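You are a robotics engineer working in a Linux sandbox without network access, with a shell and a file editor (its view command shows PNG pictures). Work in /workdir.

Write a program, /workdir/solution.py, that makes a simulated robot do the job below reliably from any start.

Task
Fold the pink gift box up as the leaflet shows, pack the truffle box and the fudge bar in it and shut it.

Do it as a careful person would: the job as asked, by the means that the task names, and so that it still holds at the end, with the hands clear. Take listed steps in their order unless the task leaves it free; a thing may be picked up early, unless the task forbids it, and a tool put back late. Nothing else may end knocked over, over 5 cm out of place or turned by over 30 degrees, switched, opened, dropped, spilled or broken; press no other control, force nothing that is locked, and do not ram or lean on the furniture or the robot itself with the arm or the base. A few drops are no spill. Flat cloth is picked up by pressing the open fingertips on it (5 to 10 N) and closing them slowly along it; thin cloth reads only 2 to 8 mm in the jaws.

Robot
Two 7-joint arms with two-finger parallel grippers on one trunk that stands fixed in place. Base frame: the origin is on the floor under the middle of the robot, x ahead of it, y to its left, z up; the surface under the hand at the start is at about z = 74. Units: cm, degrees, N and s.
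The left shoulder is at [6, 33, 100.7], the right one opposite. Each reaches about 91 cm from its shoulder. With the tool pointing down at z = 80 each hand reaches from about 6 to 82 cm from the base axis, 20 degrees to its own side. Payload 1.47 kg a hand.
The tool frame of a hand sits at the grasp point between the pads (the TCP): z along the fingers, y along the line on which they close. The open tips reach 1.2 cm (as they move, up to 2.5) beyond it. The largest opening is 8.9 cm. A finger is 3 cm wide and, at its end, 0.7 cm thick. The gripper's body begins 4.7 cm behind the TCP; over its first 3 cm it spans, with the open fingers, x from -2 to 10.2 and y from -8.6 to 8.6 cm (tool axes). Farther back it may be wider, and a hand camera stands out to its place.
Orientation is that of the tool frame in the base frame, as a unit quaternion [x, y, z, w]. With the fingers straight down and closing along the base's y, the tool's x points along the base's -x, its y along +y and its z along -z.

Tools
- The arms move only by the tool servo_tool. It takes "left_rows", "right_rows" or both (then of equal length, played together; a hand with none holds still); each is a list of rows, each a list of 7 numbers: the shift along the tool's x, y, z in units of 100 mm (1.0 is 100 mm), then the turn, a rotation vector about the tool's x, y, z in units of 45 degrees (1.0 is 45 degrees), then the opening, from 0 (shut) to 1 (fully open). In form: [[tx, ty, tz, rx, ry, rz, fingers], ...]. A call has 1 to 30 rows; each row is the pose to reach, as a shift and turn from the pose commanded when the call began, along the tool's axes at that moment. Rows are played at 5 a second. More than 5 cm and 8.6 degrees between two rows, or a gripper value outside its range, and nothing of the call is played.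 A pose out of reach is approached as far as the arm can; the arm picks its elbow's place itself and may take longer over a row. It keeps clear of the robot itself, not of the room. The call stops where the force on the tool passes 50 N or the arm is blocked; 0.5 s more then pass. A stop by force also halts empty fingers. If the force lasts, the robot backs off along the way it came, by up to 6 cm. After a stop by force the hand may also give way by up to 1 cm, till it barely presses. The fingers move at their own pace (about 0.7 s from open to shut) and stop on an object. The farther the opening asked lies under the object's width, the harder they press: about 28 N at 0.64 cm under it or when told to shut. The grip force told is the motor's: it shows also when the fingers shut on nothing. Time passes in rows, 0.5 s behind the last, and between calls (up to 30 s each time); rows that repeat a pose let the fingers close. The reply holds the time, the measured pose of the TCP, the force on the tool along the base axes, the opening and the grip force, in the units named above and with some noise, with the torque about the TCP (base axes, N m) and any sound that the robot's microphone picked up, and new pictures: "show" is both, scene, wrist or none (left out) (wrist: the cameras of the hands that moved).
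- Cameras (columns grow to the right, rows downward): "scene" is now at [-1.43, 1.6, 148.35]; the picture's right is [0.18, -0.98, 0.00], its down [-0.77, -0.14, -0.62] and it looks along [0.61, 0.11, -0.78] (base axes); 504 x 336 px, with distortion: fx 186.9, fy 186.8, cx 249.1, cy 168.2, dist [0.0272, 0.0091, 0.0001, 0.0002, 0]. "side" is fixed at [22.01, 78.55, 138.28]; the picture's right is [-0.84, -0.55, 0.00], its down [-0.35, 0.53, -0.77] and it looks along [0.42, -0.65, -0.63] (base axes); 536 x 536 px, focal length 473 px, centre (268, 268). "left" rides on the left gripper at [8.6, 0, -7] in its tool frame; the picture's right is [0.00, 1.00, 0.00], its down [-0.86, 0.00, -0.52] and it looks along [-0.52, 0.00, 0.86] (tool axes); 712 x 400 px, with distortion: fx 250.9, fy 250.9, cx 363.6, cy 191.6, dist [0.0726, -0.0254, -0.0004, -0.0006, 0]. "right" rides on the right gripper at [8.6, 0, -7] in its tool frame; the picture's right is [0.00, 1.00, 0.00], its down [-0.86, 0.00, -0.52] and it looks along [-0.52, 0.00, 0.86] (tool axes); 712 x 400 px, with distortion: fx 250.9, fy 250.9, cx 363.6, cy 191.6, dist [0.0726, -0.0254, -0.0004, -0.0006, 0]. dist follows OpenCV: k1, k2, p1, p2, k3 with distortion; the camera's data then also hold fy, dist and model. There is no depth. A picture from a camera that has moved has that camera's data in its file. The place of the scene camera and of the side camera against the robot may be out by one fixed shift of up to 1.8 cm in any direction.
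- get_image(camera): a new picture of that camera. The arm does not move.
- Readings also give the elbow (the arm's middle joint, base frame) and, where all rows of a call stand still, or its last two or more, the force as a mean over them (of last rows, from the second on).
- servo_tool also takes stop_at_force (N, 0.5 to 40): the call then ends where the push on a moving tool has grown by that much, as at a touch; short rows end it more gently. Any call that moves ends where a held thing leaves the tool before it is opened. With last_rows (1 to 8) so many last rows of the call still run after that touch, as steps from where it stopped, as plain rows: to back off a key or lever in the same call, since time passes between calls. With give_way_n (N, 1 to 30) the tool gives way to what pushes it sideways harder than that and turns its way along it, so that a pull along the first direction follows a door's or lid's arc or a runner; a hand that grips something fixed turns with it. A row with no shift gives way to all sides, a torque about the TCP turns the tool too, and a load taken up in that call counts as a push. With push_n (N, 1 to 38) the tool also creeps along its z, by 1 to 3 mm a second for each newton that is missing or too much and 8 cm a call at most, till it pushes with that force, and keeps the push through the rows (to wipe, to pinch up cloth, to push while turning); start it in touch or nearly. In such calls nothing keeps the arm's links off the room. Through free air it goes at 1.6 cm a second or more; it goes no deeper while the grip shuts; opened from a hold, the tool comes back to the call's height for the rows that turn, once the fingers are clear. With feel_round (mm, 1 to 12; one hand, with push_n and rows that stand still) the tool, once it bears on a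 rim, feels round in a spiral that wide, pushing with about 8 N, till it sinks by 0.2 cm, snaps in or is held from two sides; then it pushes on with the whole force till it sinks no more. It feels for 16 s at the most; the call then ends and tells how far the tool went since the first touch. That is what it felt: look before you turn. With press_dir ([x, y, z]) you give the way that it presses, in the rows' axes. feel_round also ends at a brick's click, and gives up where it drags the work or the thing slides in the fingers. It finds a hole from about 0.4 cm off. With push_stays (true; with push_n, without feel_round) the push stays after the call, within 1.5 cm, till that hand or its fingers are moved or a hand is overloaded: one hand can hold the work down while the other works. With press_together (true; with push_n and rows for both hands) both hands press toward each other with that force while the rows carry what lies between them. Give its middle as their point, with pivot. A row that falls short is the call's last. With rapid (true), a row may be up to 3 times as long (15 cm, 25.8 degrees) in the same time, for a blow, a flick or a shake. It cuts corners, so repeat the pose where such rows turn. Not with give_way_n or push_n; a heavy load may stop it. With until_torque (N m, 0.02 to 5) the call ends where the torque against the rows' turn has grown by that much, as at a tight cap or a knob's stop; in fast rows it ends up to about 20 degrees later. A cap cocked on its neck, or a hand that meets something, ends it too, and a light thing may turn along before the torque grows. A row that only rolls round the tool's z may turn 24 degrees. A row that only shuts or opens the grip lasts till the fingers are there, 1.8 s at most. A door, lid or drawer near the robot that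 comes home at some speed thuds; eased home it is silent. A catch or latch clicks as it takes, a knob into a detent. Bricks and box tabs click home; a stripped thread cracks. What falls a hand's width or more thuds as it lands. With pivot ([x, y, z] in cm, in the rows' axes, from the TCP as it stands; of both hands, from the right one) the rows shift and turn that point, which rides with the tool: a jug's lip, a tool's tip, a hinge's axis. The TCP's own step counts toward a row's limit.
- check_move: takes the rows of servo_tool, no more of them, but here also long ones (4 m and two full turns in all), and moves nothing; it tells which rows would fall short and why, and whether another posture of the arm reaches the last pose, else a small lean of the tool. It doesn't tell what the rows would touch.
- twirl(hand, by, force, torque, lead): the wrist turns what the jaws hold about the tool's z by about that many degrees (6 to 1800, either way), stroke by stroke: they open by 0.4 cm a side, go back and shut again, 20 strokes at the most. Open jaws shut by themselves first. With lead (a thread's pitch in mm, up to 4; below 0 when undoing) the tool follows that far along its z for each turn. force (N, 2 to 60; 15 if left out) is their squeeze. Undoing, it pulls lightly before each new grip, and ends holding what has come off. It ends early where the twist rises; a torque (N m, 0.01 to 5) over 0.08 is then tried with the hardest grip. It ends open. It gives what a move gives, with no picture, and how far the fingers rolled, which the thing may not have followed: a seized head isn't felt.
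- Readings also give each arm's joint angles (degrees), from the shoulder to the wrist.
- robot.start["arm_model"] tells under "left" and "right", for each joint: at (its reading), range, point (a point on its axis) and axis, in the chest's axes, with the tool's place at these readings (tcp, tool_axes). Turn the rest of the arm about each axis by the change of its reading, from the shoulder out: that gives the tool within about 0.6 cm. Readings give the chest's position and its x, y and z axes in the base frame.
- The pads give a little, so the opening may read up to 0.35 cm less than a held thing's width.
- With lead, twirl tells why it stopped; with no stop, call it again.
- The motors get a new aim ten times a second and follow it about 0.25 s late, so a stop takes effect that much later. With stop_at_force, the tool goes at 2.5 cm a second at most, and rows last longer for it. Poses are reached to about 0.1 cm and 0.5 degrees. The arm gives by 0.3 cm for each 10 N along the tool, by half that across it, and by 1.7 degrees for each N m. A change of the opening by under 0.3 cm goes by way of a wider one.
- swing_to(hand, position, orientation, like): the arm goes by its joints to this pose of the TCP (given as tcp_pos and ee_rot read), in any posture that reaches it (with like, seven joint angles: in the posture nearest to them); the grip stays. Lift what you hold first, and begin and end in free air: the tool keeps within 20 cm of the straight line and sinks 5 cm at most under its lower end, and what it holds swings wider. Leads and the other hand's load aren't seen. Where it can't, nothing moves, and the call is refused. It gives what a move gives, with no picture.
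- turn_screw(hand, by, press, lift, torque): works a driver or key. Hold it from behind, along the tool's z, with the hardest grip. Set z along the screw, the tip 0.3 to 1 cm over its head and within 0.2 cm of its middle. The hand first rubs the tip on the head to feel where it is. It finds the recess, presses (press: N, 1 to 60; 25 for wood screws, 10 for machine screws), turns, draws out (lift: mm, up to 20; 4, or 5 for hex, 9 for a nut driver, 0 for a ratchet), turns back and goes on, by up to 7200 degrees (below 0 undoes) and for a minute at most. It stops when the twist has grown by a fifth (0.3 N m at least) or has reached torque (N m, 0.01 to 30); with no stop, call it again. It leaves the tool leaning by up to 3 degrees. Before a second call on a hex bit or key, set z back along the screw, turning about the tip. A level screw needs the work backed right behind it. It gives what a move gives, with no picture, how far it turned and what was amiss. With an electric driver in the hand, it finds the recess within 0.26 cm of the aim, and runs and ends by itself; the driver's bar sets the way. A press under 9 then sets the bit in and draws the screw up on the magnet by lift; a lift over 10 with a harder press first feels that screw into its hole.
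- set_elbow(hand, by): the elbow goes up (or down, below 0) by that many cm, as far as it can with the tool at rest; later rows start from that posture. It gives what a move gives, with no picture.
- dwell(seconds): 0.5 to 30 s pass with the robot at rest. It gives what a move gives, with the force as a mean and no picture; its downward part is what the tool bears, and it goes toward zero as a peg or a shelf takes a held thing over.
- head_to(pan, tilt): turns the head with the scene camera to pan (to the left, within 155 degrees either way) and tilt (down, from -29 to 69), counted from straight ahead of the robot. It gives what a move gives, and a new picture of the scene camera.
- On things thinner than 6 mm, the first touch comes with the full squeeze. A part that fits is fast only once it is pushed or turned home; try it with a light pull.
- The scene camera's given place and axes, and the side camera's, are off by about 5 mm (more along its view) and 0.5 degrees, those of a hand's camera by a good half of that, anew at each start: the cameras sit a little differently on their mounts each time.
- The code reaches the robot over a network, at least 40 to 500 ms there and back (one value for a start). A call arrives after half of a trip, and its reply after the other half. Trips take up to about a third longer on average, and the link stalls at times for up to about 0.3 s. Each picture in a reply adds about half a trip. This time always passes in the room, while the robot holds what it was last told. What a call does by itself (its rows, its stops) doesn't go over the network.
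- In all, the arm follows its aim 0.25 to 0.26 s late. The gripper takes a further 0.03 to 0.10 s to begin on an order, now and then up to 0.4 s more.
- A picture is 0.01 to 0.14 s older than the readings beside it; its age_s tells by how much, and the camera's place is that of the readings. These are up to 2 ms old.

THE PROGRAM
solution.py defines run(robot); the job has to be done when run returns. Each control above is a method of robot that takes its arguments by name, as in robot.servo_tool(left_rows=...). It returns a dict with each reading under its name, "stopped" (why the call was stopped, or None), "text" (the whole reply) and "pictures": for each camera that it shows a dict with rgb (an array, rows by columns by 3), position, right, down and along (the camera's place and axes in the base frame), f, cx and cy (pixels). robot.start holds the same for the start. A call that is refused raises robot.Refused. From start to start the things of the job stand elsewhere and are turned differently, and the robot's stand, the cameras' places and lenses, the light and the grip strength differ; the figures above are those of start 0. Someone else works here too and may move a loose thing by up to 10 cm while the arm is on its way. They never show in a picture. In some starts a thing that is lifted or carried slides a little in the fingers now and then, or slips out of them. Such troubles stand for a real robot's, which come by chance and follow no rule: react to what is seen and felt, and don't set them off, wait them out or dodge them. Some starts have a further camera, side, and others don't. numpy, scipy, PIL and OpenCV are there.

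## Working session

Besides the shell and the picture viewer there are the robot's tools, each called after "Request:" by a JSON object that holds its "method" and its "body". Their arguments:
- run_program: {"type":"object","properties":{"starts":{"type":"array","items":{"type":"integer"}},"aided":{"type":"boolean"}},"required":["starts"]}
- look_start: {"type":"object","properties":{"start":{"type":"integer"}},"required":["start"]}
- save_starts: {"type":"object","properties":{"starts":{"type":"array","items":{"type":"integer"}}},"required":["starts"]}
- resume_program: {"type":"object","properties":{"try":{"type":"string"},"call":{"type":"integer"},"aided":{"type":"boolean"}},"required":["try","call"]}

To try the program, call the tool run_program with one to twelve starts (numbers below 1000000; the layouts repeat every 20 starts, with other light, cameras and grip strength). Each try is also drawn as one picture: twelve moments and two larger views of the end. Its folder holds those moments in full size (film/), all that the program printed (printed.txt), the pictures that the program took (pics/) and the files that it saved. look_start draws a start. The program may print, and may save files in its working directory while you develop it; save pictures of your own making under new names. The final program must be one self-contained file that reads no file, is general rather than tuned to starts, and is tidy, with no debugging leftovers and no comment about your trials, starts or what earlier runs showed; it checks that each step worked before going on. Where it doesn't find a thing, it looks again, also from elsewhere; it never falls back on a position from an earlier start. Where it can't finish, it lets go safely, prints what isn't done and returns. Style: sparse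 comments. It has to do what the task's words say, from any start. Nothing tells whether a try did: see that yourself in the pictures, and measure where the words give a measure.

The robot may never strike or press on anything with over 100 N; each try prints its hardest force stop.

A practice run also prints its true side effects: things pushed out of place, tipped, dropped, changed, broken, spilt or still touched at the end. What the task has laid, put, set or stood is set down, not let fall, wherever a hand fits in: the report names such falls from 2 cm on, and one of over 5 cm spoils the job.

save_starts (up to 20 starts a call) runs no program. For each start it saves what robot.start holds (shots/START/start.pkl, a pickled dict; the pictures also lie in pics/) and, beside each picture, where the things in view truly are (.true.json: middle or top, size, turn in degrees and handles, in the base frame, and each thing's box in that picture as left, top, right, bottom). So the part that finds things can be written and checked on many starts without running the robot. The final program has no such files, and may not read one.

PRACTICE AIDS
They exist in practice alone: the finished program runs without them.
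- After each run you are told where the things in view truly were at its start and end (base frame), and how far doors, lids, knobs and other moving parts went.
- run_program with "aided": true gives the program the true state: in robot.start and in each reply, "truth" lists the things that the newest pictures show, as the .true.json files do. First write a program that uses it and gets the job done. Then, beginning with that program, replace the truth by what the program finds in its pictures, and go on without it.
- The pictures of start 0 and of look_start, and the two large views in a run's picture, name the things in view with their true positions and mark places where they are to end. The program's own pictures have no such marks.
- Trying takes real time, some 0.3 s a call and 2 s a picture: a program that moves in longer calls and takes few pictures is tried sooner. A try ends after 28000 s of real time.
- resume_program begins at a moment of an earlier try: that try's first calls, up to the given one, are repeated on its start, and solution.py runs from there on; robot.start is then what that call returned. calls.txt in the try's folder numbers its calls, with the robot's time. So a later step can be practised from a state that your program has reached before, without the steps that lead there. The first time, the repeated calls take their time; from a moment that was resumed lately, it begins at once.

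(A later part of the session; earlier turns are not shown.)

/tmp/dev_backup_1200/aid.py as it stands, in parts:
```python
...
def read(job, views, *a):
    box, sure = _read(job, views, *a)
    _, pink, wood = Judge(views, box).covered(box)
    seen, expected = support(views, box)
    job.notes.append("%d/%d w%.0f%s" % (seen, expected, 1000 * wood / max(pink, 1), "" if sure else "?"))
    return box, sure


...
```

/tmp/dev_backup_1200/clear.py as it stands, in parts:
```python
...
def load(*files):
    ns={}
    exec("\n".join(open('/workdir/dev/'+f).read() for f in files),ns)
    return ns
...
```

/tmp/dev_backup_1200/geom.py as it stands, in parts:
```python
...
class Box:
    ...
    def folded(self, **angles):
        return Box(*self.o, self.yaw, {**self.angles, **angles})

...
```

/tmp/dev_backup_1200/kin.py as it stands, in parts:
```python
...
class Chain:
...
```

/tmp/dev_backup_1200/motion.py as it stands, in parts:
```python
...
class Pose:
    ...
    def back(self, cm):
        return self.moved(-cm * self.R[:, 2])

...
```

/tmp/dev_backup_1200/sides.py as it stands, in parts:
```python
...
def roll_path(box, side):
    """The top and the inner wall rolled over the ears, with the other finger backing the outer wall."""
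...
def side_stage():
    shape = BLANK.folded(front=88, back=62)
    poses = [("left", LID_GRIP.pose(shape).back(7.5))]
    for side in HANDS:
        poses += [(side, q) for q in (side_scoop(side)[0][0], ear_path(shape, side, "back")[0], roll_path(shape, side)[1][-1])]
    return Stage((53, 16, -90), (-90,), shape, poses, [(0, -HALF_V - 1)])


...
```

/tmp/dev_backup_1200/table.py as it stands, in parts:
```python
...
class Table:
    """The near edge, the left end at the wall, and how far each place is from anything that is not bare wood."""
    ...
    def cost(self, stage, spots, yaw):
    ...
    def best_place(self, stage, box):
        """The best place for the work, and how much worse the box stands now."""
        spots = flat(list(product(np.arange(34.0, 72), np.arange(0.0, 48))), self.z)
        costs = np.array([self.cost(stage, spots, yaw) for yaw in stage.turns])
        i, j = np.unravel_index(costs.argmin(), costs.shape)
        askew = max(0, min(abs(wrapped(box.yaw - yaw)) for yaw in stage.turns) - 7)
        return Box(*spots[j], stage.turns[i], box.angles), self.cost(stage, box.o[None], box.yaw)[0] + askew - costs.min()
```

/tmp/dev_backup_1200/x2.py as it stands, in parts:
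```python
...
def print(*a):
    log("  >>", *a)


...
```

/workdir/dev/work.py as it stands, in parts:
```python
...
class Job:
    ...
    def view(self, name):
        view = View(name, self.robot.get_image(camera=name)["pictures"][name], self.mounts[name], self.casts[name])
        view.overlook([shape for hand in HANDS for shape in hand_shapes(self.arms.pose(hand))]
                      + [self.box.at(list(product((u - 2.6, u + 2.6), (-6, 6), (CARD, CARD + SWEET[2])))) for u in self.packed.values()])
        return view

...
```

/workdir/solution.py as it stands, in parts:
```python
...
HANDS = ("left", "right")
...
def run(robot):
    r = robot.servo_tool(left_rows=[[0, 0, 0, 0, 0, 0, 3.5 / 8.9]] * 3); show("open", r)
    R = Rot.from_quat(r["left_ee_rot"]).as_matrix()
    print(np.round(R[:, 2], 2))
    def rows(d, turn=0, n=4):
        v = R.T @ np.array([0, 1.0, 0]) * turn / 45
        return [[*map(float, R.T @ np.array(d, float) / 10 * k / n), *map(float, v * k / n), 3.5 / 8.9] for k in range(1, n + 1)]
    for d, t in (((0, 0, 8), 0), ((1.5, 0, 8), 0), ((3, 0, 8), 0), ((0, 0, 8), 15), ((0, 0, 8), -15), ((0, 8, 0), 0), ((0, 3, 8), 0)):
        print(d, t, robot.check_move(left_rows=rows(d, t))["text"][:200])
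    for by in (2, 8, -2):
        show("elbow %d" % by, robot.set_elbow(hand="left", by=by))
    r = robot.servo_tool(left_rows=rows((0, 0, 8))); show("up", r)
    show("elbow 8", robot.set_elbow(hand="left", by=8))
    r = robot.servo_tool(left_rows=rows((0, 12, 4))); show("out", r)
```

View /workdir/pics/a.png

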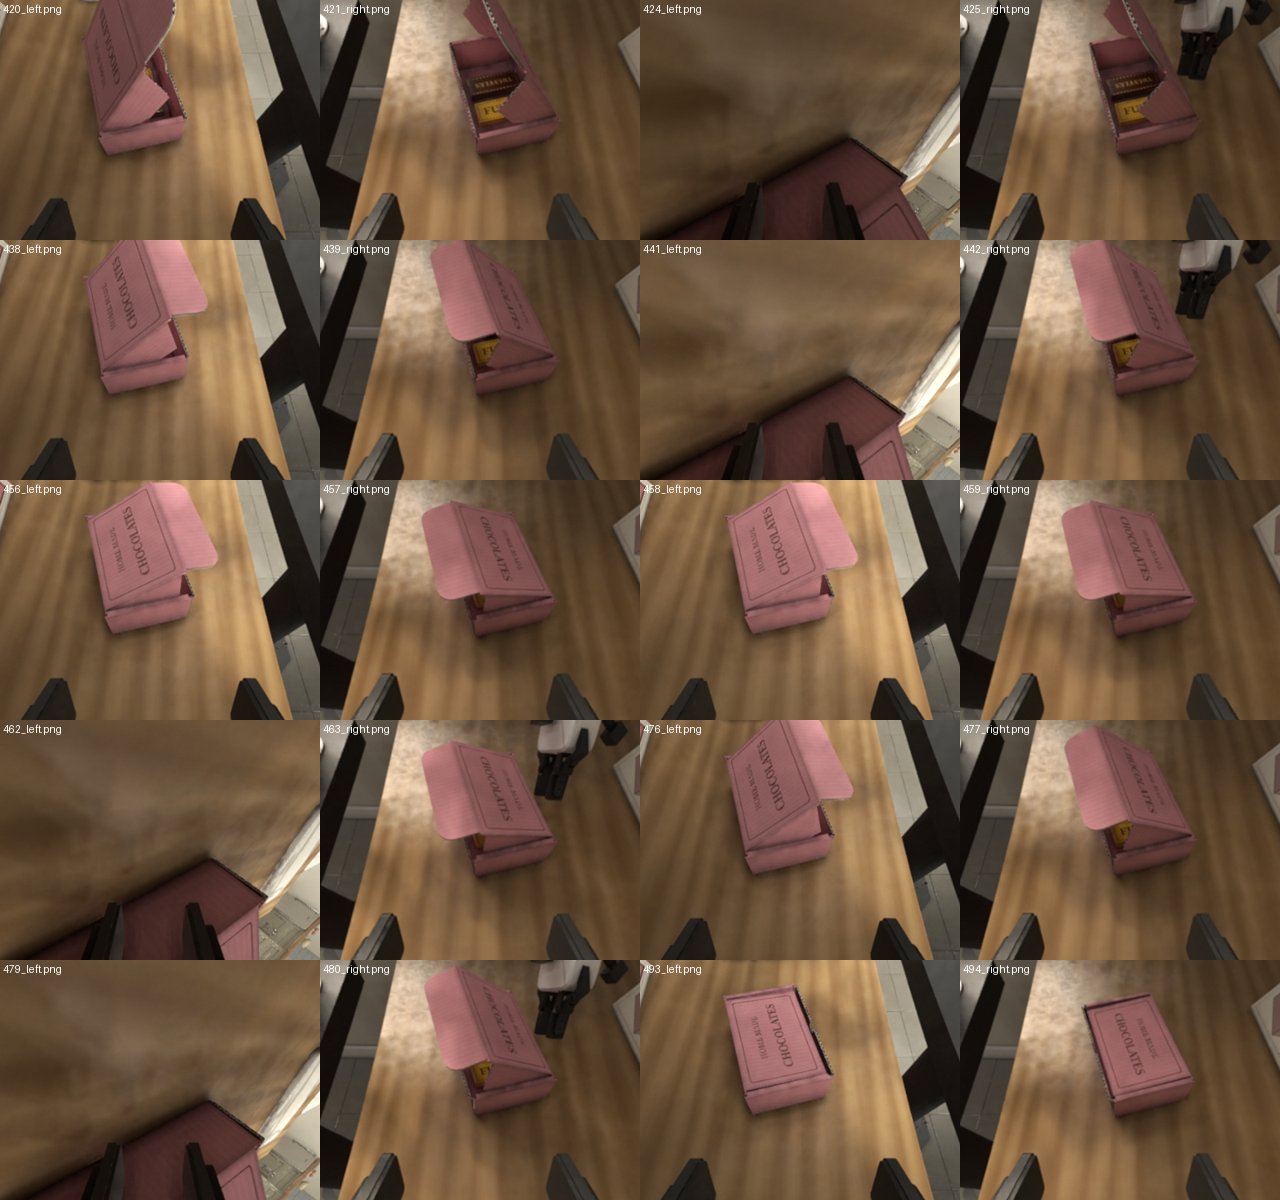

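```bash
cd /workdir; awk '$1>=205 && $1<=229' runs/070_start117/calls.txt | tr '\n' ';' | sed 's/servo_tool/sv/g; s/get_image/im/g; s/ s / /g'; echo; grep -c set_elbow runs/07[01]*/calls.txt | grep -v ":0"; cd dev; ./mk; cat > t39.py <<'EOF'
import pickle,sys,numpy as np,os,glob
G={}; exec(open('/workdir/solution.py').read(),G); globals().update(G); del print
seen={}
for f in sorted(glob.glob('/workdir/runs/06[2-9]*/states.pkl'))[::-1]:
    n=int(f.split('start')[1].split('/')[0])%20
    seen.setdefault(n,f)
for n in sorted(seen):
    s=pickle.load(open(seen[n],'rb'))[0]
    t=Table.__new__(Table); vars(t).update(s['table'],chains={h:Chain(s['model'],h) for h in HANDS})
    o=[]
    for extra in ([],[9],[9,9],[12,12]):
        st=side_stage(); end=roll_path(BLANK.folded(front=88,back=62),'left')[1][-1]
        st.poses=st.poses+[('left',end.back(k)) for k in extra]
        g=t.best_place(st,Box(50,20,t.z,-90))[0]
        o.append('(%.0f,%.0f) %.1f/%.1f'%(*g.o[:2],t.cost(st,g.o[None],-90)[0],t.cost(side_stage(),g.o[None],-90)[0]))
    print(n,' | '.join(o))
EOF
python3 t39.py
```

```text
205 385.7 sv;206 388.5 swing_to;207 389.5 sv;208 390.9 sv;209 395.2 sv;210 399.6 sv;211 399.7 im;212 399.8 im;213 404.4 sv;214 406.6 sv;215 408.0 sv;216 409.1 sv;217 411.0 sv;218 413.1 sv;219 414.2 sv;220 415.8 sv;221 418.5 sv;222 420.4 sv;223 421.8 sv;224 422.5 sv;225 425.5 sv;226 427.9 swing_to;227 428.9 sv;228 431.4 sv;229 431.5 im;
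runs/071_start128/calls.txt:21
0 (48,17) 0.3/0.3 | (48,17) 0.3/0.3 | (48,17) 0.3/0.3 | (48,17) 0.3/0.3
1 (50,14) 0.2/0.2 | (50,14) 0.2/0.2 | (50,14) 0.2/0.2 | (50,14) 0.2/0.2
2 (48,18) 0.3/0.3 | (48,18) 0.3/0.3 | (48,18) 0.3/0.3 | (48,18) 0.3/0.3
3 (50,14) 0.2/0.2 | (50,14) 0.2/0.2 | (50,14) 0.2/0.2 | (50,14) 0.2/0.2
4 (50,14) 0.2/0.2 | (50,14) 0.2/0.2 | (50,14) 0.2/0.2 | (50,14) 0.2/0.2
5 (48,24) 2.1/2.1 | (48,24) 2.1/2.1 | (48,24) 2.1/2.1 | (48,24) 2.1/2.1
6 (50,14) 0.2/0.2 | (50,14) 0.2/0.2 | (50,14) 0.2/0.2 | (50,14) 0.2/0.2
7 (47,18) 0.3/0.3 | (47,18) 0.3/0.3 | (47,18) 0.3/0.3 | (48,19) 0.4/0.4
8 (46,20) 0.4/0.4 | (47,20) 0.4/0.4 | (47,20) 0.4/0.4 | (48,20) 0.5/0.5
9 (43,32) 4.5/4.5 | (43,32) 5.6/4.5 | (43,32) 6.7/4.5 | (43,32) 7.7/4.5
10 (48,19) 0.4/0.4 | (48,19) 0.4/0.4 | (48,19) 0.4/0.4 | (48,19) 0.4/0.4
11 (47,18) 0.3/0.3 | (47,18) 0.3/0.3 | (47,18) 0.3/0.3 | (48,19) 0.4/0.4
12 (50,14) 0.2/0.2 | (50,14) 0.2/0.2 | (50,14) 0.2/0.2 | (50,14) 0.2/0.2
13 (43,26) 1.0/1.0 | (44,26) 2.8/1.4 | (44,26) 4.2/1.4 | (44,26) 5.3/1.4
14 (44,24) 0.7/0.7 | (46,24) 1.5/1.0 | (47,25) 1.8/1.8 | (48,25) 2.5/2.5
15 (50,14) 0.2/0.2 | (50,14) 0.2/0.2 | (50,14) 0.2/0.2 | (50,14) 0.2/0.2
16 (50,14) 0.2/0.2 | (50,14) 0.2/0.2 | (50,14) 0.2/0.2 | (50,14) 0.2/0.2
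17 (45,23) 0.6/0.6 | (47,24) 1.4/1.4 | (47,24) 1.4/1.4 | (48,24) 2.0/2.0
18 (49,16) 0.2/0.2 | (49,16) 0.2/0.2 | (49,16) 0.2/0.2 | (49,16) 0.2/0.2
19 (50,14) 0.2/0.2 | (50,14) 0.2/0.2 | (50,14) 0.2/0.2 | (50,14) 0.2/0.2
```

```bash
cd /workdir/dev; ls; wc -l base.py kin.py motion.py geom.py eyes.py table.py work.py grips.py walls.py sides.py pack.py lid.py main.py; cat final; cat mk; cat build.sh
```

```text
__pycache__
aid.py
base.py
build.sh
clear.py
dl.py
dry.py
ends.py
eyes.py
final
geom.py
grips.py
kin.py
lf
lg
lid.py
log.txt
ls4
main.py
mimic.py
mk
motion.py
mv.py
old
pack.py
pic.py
sides.py
t10.py
t11.py
t12.py
t13.py
t14.py
t15.py
t16.py
t17.py
t18.py
t19.py
t20.py
t21.py
t22.py
t23.py
t24.py
t25.py
t26.py
t27.py
t28.py
t29.py
t3.py
t30.py
t31.py
t32.py
t33.py
t34.py
t35.py
t36.py
t37.py
t38.py
t39.py
t4.py
t5.py
t6.py
t7.py
t8.py
t9.py
table.py
tools.py
unused.py
vt.py
walls.py
work.py
x1.py
x2.py
x3.py
x4.py
x5.py
x6.py
x7.py
x8.py
   58 base.py
   85 kin.py
  142 motion.py
  147 geom.py
  228 eyes.py
  118 table.py
  173 work.py
   76 grips.py
  238 walls.py
  209 sides.py
  207 pack.py
  159 lid.py
   62 main.py
 1902 total
#!/bin/bash
cd /workdir/dev; ./build.sh base.py kin.py motion.py geom.py eyes.py table.py work.py grips.py walls.py sides.py pack.py lid.py main.py
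#!/bin/bash
cd /workdir/dev; printf "\n\nUNTIL = ${1:-99}\n" > /tmp/until.py
./build.sh base.py kin.py motion.py geom.py eyes.py table.py work.py grips.py walls.py sides.py pack.py lid.py main.py aid.py x2.py /tmp/until.py $2
#!/bin/bash
cd /workdir/dev; cat "$@" > ../solution.py; python3 -c "import ast;ast.parse(open('/workdir/solution.py').read())"
```

```bash
cd /workdir/dev; cat base.py kin.py motion.py
```

```text
"""Folds the pink gift box as the leaflet shows, packs the truffle box and the fudge bar in it and shuts it. Units: cm, degrees, N."""
import re
from contextlib import contextmanager, suppress
from functools import partial
from itertools import product

import cv2
import numpy as np
from scipy.spatial.transform import Rotation as Rot

HANDS = ("left", "right")
MAX_OPEN = 8.9
UP = np.array([0.0, 0.0, 1.0])


def unit(v):
    v = np.asarray(v, float)
    return v / np.linalg.norm(v)


def rot(axis, deg):
    return cv2.Rodrigues(unit(axis) * np.radians(deg))[0]


def frame(z, x):
    z = unit(z)
    x = unit(np.asarray(x, float) - z * np.dot(x, z))
    return np.column_stack([x, np.cross(z, x), z])


def angle_between(Ra, Rb):
    return np.degrees(np.linalg.norm(Rot.from_matrix(Ra.T @ Rb).as_rotvec()))


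class Camera:
    def __init__(self, pic):
        self.rgb = pic.get("rgb")
        self.pos = np.array(pic["position"], float)
        self.R = np.column_stack([pic["right"], pic["down"], pic["along"]]).astype(float)
        self.K = np.array([[pic["f"], 0, pic["cx"]], [0, pic.get("fy", pic["f"]), pic["cy"]], [0, 0, 1.0]])
        self.dist = np.array(pic.get("dist", np.zeros(5)), float)

    def project(self, pts):
        q = (np.asarray(pts, float) - self.pos) @ self.R
        depth = q[..., 2]
        x, y = q[..., 0] / np.maximum(depth, 1e-3), q[..., 1] / np.maximum(depth, 1e-3)
        r2 = np.minimum(x * x + y * y, 3.2)
        k1, k2, p1, p2, k3 = self.dist
        g = 1 + r2 * (k1 + r2 * (k2 + r2 * k3))
        xd = x * g + 2 * p1 * x * y + p2 * (r2 + 2 * x * x)
        yd = y * g + p1 * (r2 + 2 * y * y) + 2 * p2 * x * y
        uv = np.stack([self.K[0, 0] * xd + self.K[0, 2], self.K[1, 1] * yd + self.K[1, 2]], -1)
        return np.where(depth[..., None] > 1.0, uv, -1e4)

    def rays(self, uv):
        uv = np.asarray(uv, float).reshape(-1, 1, 2)
        n = cv2.undistortPoints(uv, self.K, self.dist).reshape(-1, 2)
        return np.column_stack([n, np.ones(len(n))]) @ self.R.T


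POSTURE = np.array([0, 0.3, 1.0, 0, 0.3, 0, 0])
LEVER = np.array([1, 1, 1, 20, 20, 20.0])
WRIST = 24.7


class Chain:
    def __init__(self, start, hand):
        m = start["arm_model"][hand]
        o, C = np.array(start["chest position"], float), np.array(start["chest axes"], float).T
        self.q0 = np.radians(m["at"])
        self.lo, self.hi = np.radians(m["range"]).T
        self.points = o + np.array(m["point"]) @ C.T
        self.axes = np.array([unit(a) for a in m["axis"]]) @ C.T
        self.tcp = o + C @ np.array(m["tcp"])
        self.tool = Rot.from_matrix(C @ np.array(m["tool_axes"]).T).as_matrix()
        self.shoulder = self.points[0]

    def forward(self, q):
        turns = Rot.from_rotvec(self.axes * (q - self.q0)[:, None]).as_matrix()
        R, t = np.eye(3), np.zeros(3)
        points, axes = np.empty((7, 3)), np.empty((7, 3))
        for i in range(7):
            points[i], axes[i] = R @ self.points[i] + t, R @ self.axes[i]
            R = R @ turns[i]
            t = points[i] - R @ self.points[i]
        p = R @ self.tcp + t
        return p, R @ self.tool, np.vstack([np.cross(axes, p - points).T, axes.T]), points

    def solve(self, pose, q, steps=40, pull=0.25):
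        q = np.array(q, float)
        mid, half = (self.lo + self.hi) / 2, (self.hi - self.lo) / 2
        for _ in range(steps):
            p, R, J, _ = self.forward(q)
            err = np.r_[pose.p - p, Rot.from_matrix(pose.R @ R.T).as_rotvec()] * LEVER
            J = J * LEVER[:, None]
            inverse = J.T @ np.linalg.inv(J @ J.T + 0.5 * np.eye(6))
            step = inverse @ (err * min(1.0, 12 / max(np.linalg.norm(err), 1e-9)))
            if pull:
                slope = POSTURE * q + 3 * ((q - mid) / half) ** 9 / half
                step -= pull * (slope - np.linalg.pinv(J) @ (J @ slope))
            q = np.clip(q + np.clip(step, -0.4, 0.4), self.lo, self.hi)
        p, R, _, _ = self.forward(q)
        miss = np.linalg.norm(pose.p - p) + angle_between(R, pose.R) / 3
        return q, miss, float(POSTURE @ q ** 2 / 2 + 0.3 * np.sum(((q - mid) / half) ** 10))

    def posture(self, pose):
        d = pose.p - WRIST * pose.R[:, 2] - self.shoulder
        first = np.arctan2(d[1], d[0]) * np.sign(self.axes[0][2])
        found = [self.solve(pose, np.r_[first, np.radians([25, 0, 110, 0, 50, roll])]) for roll in (-110, 0, 110)]
        return min(found, key=lambda f: 10 * max(f[1] - 0.1, 0) + f[2])

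    def swivels(self, pose):
        """Postures for this pose with the elbow turned to either side, and how far the joints go for each."""
        found = [(0.0, self.posture(pose)[0])]
        for sign in (-1, 1):
            q, way = found[0][1], sign * np.array([1.0, 0, -1, 0, 0, 0, 0])
            for k in range(1, 15):
                free = np.linalg.svd(self.forward(q)[2])[2][-1]
                way = free * np.sign(free @ way)
                q = self.solve(pose, q + 0.15 * way, 2, 0)[0]
                found += [(0.15 * k, q)] * (k % 2 == 0)
        return found

    def roughness(self, q, poses, work):
        """How badly the arm follows poses from a posture, moving its joints as little as it can; work indexes those in touch."""
        total = 0.0
        for k, pose in enumerate(poses):
            last, (q, miss, odd) = q, self.solve(pose, q, 3, 0)
            total += 5 * max(0, miss - 0.1)
            if k in work:
                _, _, J, points = self.forward(q)
                ease, elbow = np.linalg.svd(J * LEVER[:, None], compute_uv=False)[-1], points[3] - self.shoulder
                cramped = max(0, 14 - elbow[2]) + max(0, abs(elbow[1]) - 21)
                total += np.sum(((q - last) / 0.3) ** 4) + max(0, 3.5 - ease) ** 2 / 2 + (odd + cramped) / len(work)
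        return total + odd / 2

    def strain(self, points, along):
        """By how much the wrist is too far out or too near the robot, with the tool at these points."""
        wrist = points - WRIST * along
        d = wrist - self.shoulder
        far = np.hypot(d @ along, np.linalg.norm(np.cross(d, along), axis=-1) - 7.6)
        near = np.minimum(np.linalg.norm(d[:, :2], axis=1), wrist[:, 0] + 2)
        return np.maximum(0, far - 58) ** 2 / 8 + np.maximum(0, 27 - near) / 2


class Stop(Exception):
    pass


class Pose:
    def __init__(self, p, R, w):
        self.p, self.R, self.w = np.array(p, float), np.array(R, float), float(w)

    def but(self, p=None, R=None, w=None):
        return Pose(self.p if p is None else p, self.R if R is None else R, self.w if w is None else w)

    def moved(self, d):
        return self.but(p=self.p + np.asarray(d, float))

    def back(self, cm):
        return self.moved(-cm * self.R[:, 2])

    def towards(self, other, s):
        turn = Rot.from_matrix(self.R.T @ other.R).as_rotvec()
        return Pose(self.p + s * (other.p - self.p), self.R @ Rot.from_rotvec(s * turn).as_matrix(),
                    self.w + s * (other.w - self.w))


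class Arms:
    def __init__(self, robot):
        self.robot, self.last, self.clicks = robot, robot.start, 0
        self.chain = {h: Chain(robot.start, h) for h in HANDS}
        self.aim = {h: self.pose(h) for h in HANDS}

    def pose(self, h):
        r = self.last
        return Pose(r[h + "_tcp_pos"], Rot.from_quat(r[h + "_ee_rot"]).as_matrix(), r[h + "_gripper_width"])

    def width(self, h):
        return self.last[h + "_gripper_width"]

    def force(self, h):
        return np.array(self.last.get(h + "_mean force", self.last[h + "_wrist_force"]), float)

    def joints(self, h):
        return np.array(self.last[h + "_joint angles"], float)

    def resync(self, h):
        self.aim[h] = self.pose(h).but(w=self.aim[h].w)

    def rows(self, h, poses):
        a = self.aim[h]
        return [[*map(float, a.R.T @ (q.p - a.p) / 10),
                 *map(float, np.degrees(Rot.from_matrix(a.R.T @ q.R).as_rotvec()) / 45),
                 float(np.clip(q.w / MAX_OPEN, 0, 1))] for q in poses]

    def densify(self, paths, cm, deg):
        n = max(len(v) for v in paths.values())
        paths = {h: list(v) + [v[-1]] * (n - len(v)) for h, v in paths.items()}
        out = {h: [] for h in paths}
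        prev = {h: self.aim[h] for h in paths}
        for i in range(n):
            parts = max(max(np.linalg.norm(v[i].p - prev[h].p) / cm, angle_between(prev[h].R, v[i].R) / deg)
                        for h, v in paths.items())
            parts = max(1, int(np.ceil(parts - 1e-6)))
            for h, v in paths.items():
                out[h] += [prev[h].towards(v[i], (k + 1) / parts) for k in range(parts)]
                prev[h] = v[i]
        return out

    def play(self, paths, **options):
        self.last = self.robot.servo_tool(**{h + "_rows": self.rows(h, v) for h, v in paths.items()}, **options)
        self.aim.update({h: v[-1] for h, v in paths.items()})
        self.clicks += str(self.last.get("heard", "")).count("click")

    def trim(self, h):
        """In free air, the measured pose shows how far the robot's own aim has drifted from the one kept here."""
        if np.linalg.norm(self.force(h)) < 1.5:
            pose = self.pose(h).but(w=self.aim[h].w)
            self.aim[h] = self.aim[h].towards(pose, 0.4 if np.linalg.norm(pose.p - self.aim[h].p) < 0.45 else 1)

    def short(self, h):
        miss = np.linalg.norm(self.pose(h).p - self.aim[h].p) + angle_between(self.pose(h).R, self.aim[h].R) / 4
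        return h + " hand out of reach" in self.last["text"] and miss > 1.2

    def go(self, paths, cm=4.5, deg=8.0, carrying=False, **options):
        """Follow the paths; False where the move was stopped or fell short."""
        dense, elbows = self.densify({h: [v] if isinstance(v, Pose) else v for h, v in paths.items()}, cm, deg), [8]
        while len(next(iter(dense.values()))):
            n = min(30, len(next(iter(dense.values()))))
            while n > 1 and any(angle_between(self.aim[h].R, q.R) > 150 for h, v in dense.items() for q in v[:n]):
                n -= 1
            resting = {h: [q] for h, q in self.aim.items()}
            self.play({h: v[:n] for h, v in dense.items()}, **options)
            stopped, text, short = self.last["stopped"] or "", self.last["text"], list(filter(self.short, dense))
            if not (stopped or short):
                dense = {h: v[n:] for h, v in dense.items()}
                continue
            for h in HANDS if stopped else short:
                self.resync(h)
            row = re.search(r"row (\d+)", stopped or text[text.index("out of reach"):])
            if row and "held thing left" in stopped and not carrying:
                n = int(row.group(1))
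            elif row and not stopped and re.search("robot's body|this posture", text) and elbows:
                n, self.last = int(row.group(1)) - 1, self.robot.set_elbow(hand=short[0], by=elbows.pop())
            else:
                return False
            dense = self.densify({**resting, **{h: v[n:] or v[-1:] for h, v in dense.items()}}, cm, deg)
        for h in paths:
            self.trim(h)
        return True

    def must(self, paths, **options):
        if not self.go(paths, **options):
            raise Stop(f"the {' or '.join(paths)} hand was held up")

    def swing(self, h, pose, like=None):
        goal = dict(hand=h, position=pose.p.tolist(), orientation=Rot.from_matrix(pose.R).as_quat().tolist())
        for wish in (dict(like=np.degrees(self.chain[h].posture(pose)[0] if like is None else like).tolist()), {}):
            with suppress(self.robot.Refused):
                self.last = self.robot.swing_to(**goal, **wish)
                self.aim[h] = pose.but(w=self.aim[h].w)
                if self.last["stopped"]:
                    self.resync(h)
                break
        self.must({h: [pose] * 2})

    def prepare(self, h, path, after=()):
        """In free air, turn the elbow to where the path can be followed smoothly."""
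        counts = [len(self.densify({h: part}, 4.8, 8.4)[h]) for part in (path[:1], path)]
        rate = partial(self.chain[h].roughness, poses=self.densify({h: [*path, *after]}, 4.8, 8.4)[h], work=range(*counts))
        now = rate(np.radians(self.joints(h)))
        if now > 25:
            cost, q = min(((rate(q) + 3 * far, q) for far, q in self.chain[h].swivels(self.aim[h])), key=lambda c: c[0])
            if cost < 0.6 * now:
                self.swing(h, self.aim[h], q)

    def travel(self, h, pose):
        """Through free air: straight where the arm's posture stays much the same, else by its joints."""
        if not self.awkward(h, pose) and self.go({h: [pose] * 2}, cm=4.8, deg=8.4) and not self.awkward(h, pose, 35):
            return
        self.swing(h, pose)

    def awkward(self, h, pose, most=110):
        return np.abs(np.degrees(self.chain[h].posture(pose)[0]) - self.joints(h)).max() > most
```

```bash
cd /workdir/dev; cat work.py grips.py main.py
```

```text
JOINT_GIVE = np.array([3e-6, 2e-5, 8e-6, 8e-6, 5e-5, 3e-5, 5e-5])
OTHER = {"left": "right", "right": "left"}
MIDDLE = np.array([0.0, 5.5, 0.0])
TABLE_HEIGHT = 74.0


class Job:
    """The arms, the cameras and what is known of the box. Poses given to its methods are in the box's frame."""

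    def __init__(self, robot):
        self.robot, self.arms = robot, Arms(robot)
        self.mounts = {name: np.zeros(6) for name in (*HANDS, "scene")}
        self.casts = {name: np.zeros(2) for name in self.mounts}
        self.box, self.table, self.settled, self.packed = None, None, set(), {}
        self.tries, self.back_creased, self.lid_felt = 0, False, 0.0

    def view(self, name):
        view = View(name, self.robot.get_image(camera=name)["pictures"][name], self.mounts[name], self.casts[name])
        view.overlook([shape for hand in HANDS for shape in hand_shapes(self.arms.pose(hand))]
                      + [self.box.at(list(product((u - 2.6, u + 2.6), (-6, 6), (CARD, CARD + SWEET[2])))) for u in self.packed.values()])
        return view

    def refit(self, views, box):
        return fit(views, box, {name: 4.0 for name in box.angles if name not in self.settled})

    def read(self, views, box, changed, shapes):
        judge = Judge(views, box)
        box = scanned = self.refit(views, box.folded(**changed))
        for guesses in (*shapes, *map(sweep, changed)):
            scanned = judge.scan(scanned, guesses)
        if scanned.angles != box.angles:
            box = max(box, self.refit(views, scanned), key=judge.score)
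        return box, judge.trusts(box)

    def see(self, changed={}, *shapes, cameras=HANDS, reach=(12, 24)):
        """Find the box anew, with the creases that were changed and the other shapes it may have; returns how far it had moved."""
        old, views = self.box, [self.view(name) for name in cameras]
        box, sure = self.read(views, old, changed, shapes)
        if not sure:
            views += [self.view(name) for name in self.mounts if name not in cameras]
            judge = Judge(views, old)
            found = self.read(views, search(views, old.folded(**changed), *reach, 1.5), changed, shapes)[0]
            box = max(box, found, key=judge.score)
            if not judge.trusts(box):
                box = max(box, self.read(views, find_box(views, box), changed, shapes)[0], key=judge.score)
                if not judge.trusts(box, 0.1):
                    raise Stop("the box is not to be seen as it should be")
        self.box = box
        return np.linalg.norm(box.o - old.o) + abs(wrapped(box.yaw - old.yaw)) / 4

    def move(self, hand, path, **options):
        self.move_both({hand: [path] if isinstance(path, Pose) else path}, **options)

    def move_both(self, paths, **options):
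        self.arms.must({hand: [self.box.pose(q) for q in path] for hand, path in paths.items()}, **options)

    def here(self, hand):
        aim = self.arms.aim[hand]
        return Pose(self.box.local(aim.p), self.box.R.T @ aim.R, aim.w)

    def prepare(self, hand, path):
        """With the hand at its lookout, get the arm ready for a path and for the way back."""
        if self.parked(hand):
            way = [self.box.pose(q) for q in (path[0].back(5), *path, path[-1].back(5))]
            self.arms.prepare(hand, way, [way[-1].but(p=self.lookout(hand).p)])

    def way(self, a, b):
        """From one pose in the room to another, over the lid if that stands in between."""
        rim = self.box.at(outline(self.box))
        gaps = np.linalg.norm(np.linspace(a.p, b.p, 12)[:, None] - rim[rim[:, 2] > self.box.o[2] + 13], axis=-1).min(1, initial=99)
        over = [q.but(p=[*q.p[:2], rim[:, 2].max() + 9]) for q in (a, b)]
        return over * bool(gaps.min() < min(7, gaps[0] - 2, gaps[-1] - 2)) + [b, b]

    def off_wall(self, hand, path):
        return [self.table.off_wall(q) for q in self.arms.densify({hand: path}, 4.8, 8.4)[hand]]

    def fly(self, hand, goal, *first):
        """Through free air, going on from where the arm runs out of reach; returns by how much the goal was missed."""
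        arms, goal = self.arms, self.table.off_wall(goal)
        for first in (first, ()):
            path = [*first, *self.way(first[-1] if first else arms.aim[hand], goal)]
            if arms.go({hand: self.off_wall(hand, path)}, cm=4.8, deg=8.4) or arms.last["stopped"]:
                break
        return np.linalg.norm(arms.aim[hand].p - goal.p) + angle_between(arms.aim[hand].R, goal.R) / 4

    def hover(self, hand, pose, back=6.0, up=5.0):
        if self.fly(hand, self.box.pose(pose.back(back).moved(up * UP))) > 3:
            raise Stop(f"the {hand} hand could not get to the box")

    def approach(self, aim, back=6.0, up=5.0):
        """Hover short of the poses that aim gives for the box, until the box is seen to stay where it is."""
        for _ in range(3):
            for hand, pose in aim(self.box).items():
                self.hover(hand, pose, back, up)
            if self.see() < 1.5:
                return aim(self.box)
        raise Stop("the box does not stay in its place")

    def lookout(self, hand):
        """A pose on the hand's own side, clear of the box, from which its camera sees the box."""
        side = -SIGN[hand]
        x, y, z = self.box.o
        far = Pose([np.clip(x - 4, 36, 52), y + 26 * side, z + 22], leaning([0, side], 55), MAX_OPEN)
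        near = Pose(far.p - [0, 5 * side, 0], leaning([0, side], 35), MAX_OPEN)
        return self.table.off_wall(far.towards(near, min(1, self.table.overreach(far.p, far.R[:, 2]) / 11)))

    def park(self, hand, back=6.0, up=5.0):
        q, goal = self.arms.aim[hand], self.lookout(hand)
        if np.linalg.norm(self.box.at(outline(self.box)) - q.p, axis=1).min() > 12:
            back = up = 0.0
        q = q.back(back)
        end = goal if angle_between(q.R, goal.R) < 68 else goal.but(R=q.R)
        self.fly(hand, end, q, q.moved(up * UP))
        if np.linalg.norm(self.arms.aim[hand].p - goal.p) > 12:
            raise Stop(f"the {hand} hand could not be drawn back")
        if angle_between(self.arms.aim[hand].R, goal.R) > 1 or self.arms.awkward(hand, goal, 35):
            self.arms.swing(hand, goal)

    def parked(self, hand):
        return np.linalg.norm(self.arms.aim[hand].p - self.lookout(hand).p) < 4

    def park_both(self):
        for hand in HANDS:
            if not self.parked(hand):
                self.park(hand)

    def give(self, hand):
        jacobian = self.arms.chain[hand].forward(np.radians(self.arms.joints(hand)))[2][:3]
        return (jacobian * JOINT_GIVE) @ jacobian.T

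    def press(self, hands, force):
        """Bear straight down, making up for the way the arms give."""
        arms, felt = self.arms, {h: np.zeros(3) for h in hands}
        for _ in range(4):
            arms.must({h: [arms.aim[h].moved(-0.85 * self.give(h) @ (force * UP - felt[h]))] * 5 for h in hands})
            felt = {h: arms.force(h) for h in hands}
            if all(abs(f[2] - force) < 0.15 * force + 0.5 and np.linalg.norm(f[:2]) < 0.1 * force + 0.7 for f in felt.values()):
                break

    @contextmanager
    def holding_down(self, hand, pose, force=18.0):
        self.move(hand, [pose.moved([0, 0, 1.5]), pose.moved([0, 0, 0.4]), pose, pose])
        rest = self.arms.aim[hand]
        self.press([hand], force)
        yield
        self.arms.must({hand: [rest, rest, rest.moved(0.5 * UP), rest.moved(2 * UP)]})


def survey(job):
    """Find the blank, learn from it how the cameras sit, and map the table."""
    arms, job.box = job.arms, Box(0, 0, TABLE_HEIGHT, 0)
    views = [View(name, job.robot.start["pictures"][name], cast=job.casts[name]) for name in job.mounts]
    calibrate(job, views)
    table = Table(views, job.box, arms.chain)
    for k, (dx, dy, height, turn, lean) in enumerate(((-6, 15, 18, 125, 0), (-4, 26, 21, 70, 50), (0, 15, 16, 20, 20))):
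        poses = {}
        for hand in HANDS:
            side, shoulder = -SIGN[hand], arms.chain[hand].shoulder * [1, 1, 0]
            out = (job.box.at(MIDDLE) + [dx, side * dy, 0] - shoulder) * [1, 1, 0]
            p, R = shoulder + unit(out) * np.clip(np.linalg.norm(out), 38, 60), leaning(-rot(UP, -side * turn) @ out, lean)
            poses[hand] = Pose(p + [0, -min(table.overreach(p, R[:, 2]), 12), TABLE_HEIGHT + height], R, MAX_OPEN)
            if k == 0:
                arms.swing(hand, poses[hand])
        if k > 0:
            arms.go({hand: [pose] * 4 for hand, pose in poses.items()}, cm=4.8, deg=8.4)
        views += [job.view(name) for name in (job.mounts if k == 1 else HANDS)]
    calibrate(job, views)
    job.box = fit(views, job.box, {}, job.mounts, (9, 6, 4, 3, 2, 2, 2, 2))
    if not Judge(views, job.box).trusts(job.box):
        raise Stop("the flat box was not found")
    job.table = Table(views, job.box, arms.chain)


def astride(box, name, side, u, lean, w=0.0):
    """Fingers on both sides of an upright panel, leaning along it toward one side."""
    crease, end = box.crease(name, (u, PANELS[name][1][1])), np.array([SIGN[side], 0, 0])
    up, (cos, sin) = crease.along(box[name]), (np.cos(np.radians(lean)), np.sin(np.radians(lean)))
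    return finger_at(crease.at(box[name], 3.4 if name == "front" else 9.0), frame(-up * cos - end * sin, x=up * sin - end * cos)).but(w=w)


class Grip:
    """One hand's hold on the front wall or the lid."""

    def __init__(self, hand, name, u, lean, side=None):
        self.hand, self.name, self.u, self.lean, self.side = hand, name, u, lean, side or hand

    def pose(self, box, w=0.0):
        return astride(box, self.name, self.side, self.u, self.lean, w)

    def take(self, job, **angles):
        q = job.approach(lambda box: {self.hand: self.pose(box, 4.0 if self.name == "front" else 7.0)}, 7.5, 2)[self.hand]
        way = [job.table.off_wall(job.box.pose(q.back(cm))) for cm in (7.5, 5, 2.5)]
        job.arms.must({self.hand: way + [job.box.pose(r) for r in [q, q] + [q.but(w=0)] * 3]}, cm=2.5)
        if not 0.1 < job.arms.width(self.hand) < 0.8:
            raise Stop(f"the {self.hand} hand missed the card")
        self.set(job, **angles)

    def set(self, job, **angles):
        """Bring the held panels to these angles and bear on them a little."""
        way = [job.box.folded(**{k: job.box[k] * (1 - s) + a * s for k, a in angles.items()}) for s in (0.25, 0.5, 0.75, 1, 1, 1)]
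        job.move(self.hand, [self.pose(b).moved(-0.12 * UP) for b in way], cm=1.5, deg=4)
        job.box = way[-1]

    def leave(self, job):
        job.move(self.hand, [job.here(self.hand).but(w=4.5)] * 3)
        job.park(self.hand, 8, 3)


FRONT_GRIP = {hand: Grip(hand, "front", 5 * SIGN[hand], 35) for hand in HANDS}
LID_GRIP = Grip("left", "lid", -8.8, 84)
CARRY_GRIPS = [Grip(hand, "front", u, lean) for hand, u, lean in product(HANDS, (4, -4), (0, 20))]


def plan_carry(job, goal, grips):
    """The grip and the way, clear of other things, that bring the box farthest toward its goal."""
    box, table, best = job.box.folded(front=88), job.table, (np.inf,)
    rim, base, held = outline(box), flat(PANELS["base"][3]), [grip.pose(box) for grip in grips]
    hovering = [job.box.pose(grip.pose(job.box).back(9)) for grip in grips]
    for dx, dy in product((0, -5), (0, 4, 8, 12, 17)):
        way = [Box(*(box.o + s * (goal.o - box.o) + np.array([dx, dy, 0]) * np.sin(np.pi * s)), box.yaw + s * wrapped(goal.yaw - box.yaw), box.angles)
               for s in np.linspace(0, 1, 13)]
        room, foot = table.room(np.array([b.at(rim) for b in way])), np.array([b.at(base)[:, 0].min() for b in way])
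        lack = 5 * np.maximum(0, min(2.5, room[0], room[-1]) - room) + 2 * np.maximum(0, min(table.edge, foot[0]) - foot)
        for grip, q, first in zip(grips, held, hovering):
            strain = [table.strain(grip.hand, r.p[None], r.R[:, 2])[0] for r in (first, *(b.pose(q) for b in way[1:]))]
            worst = np.maximum.accumulate(lack + strain) + 0.03 * np.hypot(dx, dy) + 0.2 * (grip.u < 0) + 0.5 * (grip.hand == "left")
            best = min(best, *((worst[n] + (12 - n) / 2 + np.linalg.norm(way[n].o - goal.o) / 4, grip, way[:n + 1]) for n in (12, 9, 6, 4)), key=lambda c: c[0])
    return best[1:]


def bring(job, stage, slack=1.0):
    """Slide the box by its front wall to a good place for the next work."""
    for _ in range(3):
        goal, worse = job.table.best_place(stage, job.box)
        if worse < slack:
            return
        rest, grip = job.box["front"], plan_carry(job, goal, CARRY_GRIPS)[0]
        grip.take(job, front=88)
        way, q = plan_carry(job, goal, [grip])[1], job.here(grip.hand)
        if job.arms.go({grip.hand: [b.pose(q.moved(0.25 * UP)) for b in way] + [way[-1].pose(q)] * 2}, cm=2, deg=4):
            job.box = way[-1]
        grip.leave(job)
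        job.box = job.box.folded(front=rest)
        job.park_both()
        job.see(reach=(12, 45))
    if job.table.best_place(stage, job.box)[1] > 8:
        raise Stop("the box could not be slid to where the hands can work on it")


TRIES = 4


class Step:
    """A part of the job, how to tell that it is done, and the shapes that it may leave the box in."""

    def __init__(self, words, act, done, *shapes):
        self.words, self.act, self.done, self.shapes = words, act, done, shapes


def both_sides(box, *parts):
    return min(box[f"{side} {part}"] for side in HANDS for part in parts)


STEPS = [Step("finding the flat box", survey, lambda job: job.table is not None),
         Step("folding the front wall up", raise_front, lambda job: job.box["front"] > 77 - 3 * job.tries, sweep("front")),
         Step("folding the back wall up", raise_back, lambda job: job.box["back"] > 55, sweep("back")),
         Step("folding the ears in", fold_ears, lambda job: both_sides(job.box, "front ear", "back ear") > 60),
         Step("folding the side walls up", raise_sides, lambda job: both_sides(job.box, "outer") > 30, *map(flap_shapes, HANDS)),
         *[Step(f"rolling the {side} wall in", partial(roll_side, side=side), lambda job, side=side: side + " inner" in job.settled,
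                sweep("back"), flap_shapes(side)) for side in ("right", "left")],
         *[Step(f"packing the {name}", partial(pack, name=name), lambda job, name=name: name in job.packed) for name in SWEETS],
         Step("shutting the lid", close_up, lambda job: is_shut(job.box) and job.lid_felt > 87,
              LID_SHAPES, sweep("left wing"), sweep("right wing"))]


def draw_back(job):
    """Let go, and take the hands away from the box."""
    for hand in HANDS:
        job.arms.resync(hand)
    job.arms.go({hand: [q.but(w=max(q.w, job.arms.width(hand) + 2))] * 3 for hand, q in job.arms.aim.items()})
    for hand, (back, up) in product(HANDS if job.table else (), ((5, 5), (0, 9))):
        with suppress(Stop):
            if not job.parked(hand):
                job.park(hand, back, up)


def attempt(job, step):
    for tries in range(TRIES):
        job.tries = tries
        try:
            if tries and job.table:
                job.see({}, *step.shapes, cameras=list(job.mounts))
            if not step.done(job):
                step.act(job)
            if step.done(job):
                return True
            print(f"{step.words}: it did not work")
        except (Stop, job.robot.Refused) as trouble:
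            print(f"{step.words}: {trouble}")
            draw_back(job)
    return False


def run(robot):
    job = Job(robot)
    for k, step in enumerate(STEPS):
        if not attempt(job, step):
            return print("Not done:", ", ".join(rest.words for rest in STEPS[k:]))
    print("The box is folded, packed and shut.")
```

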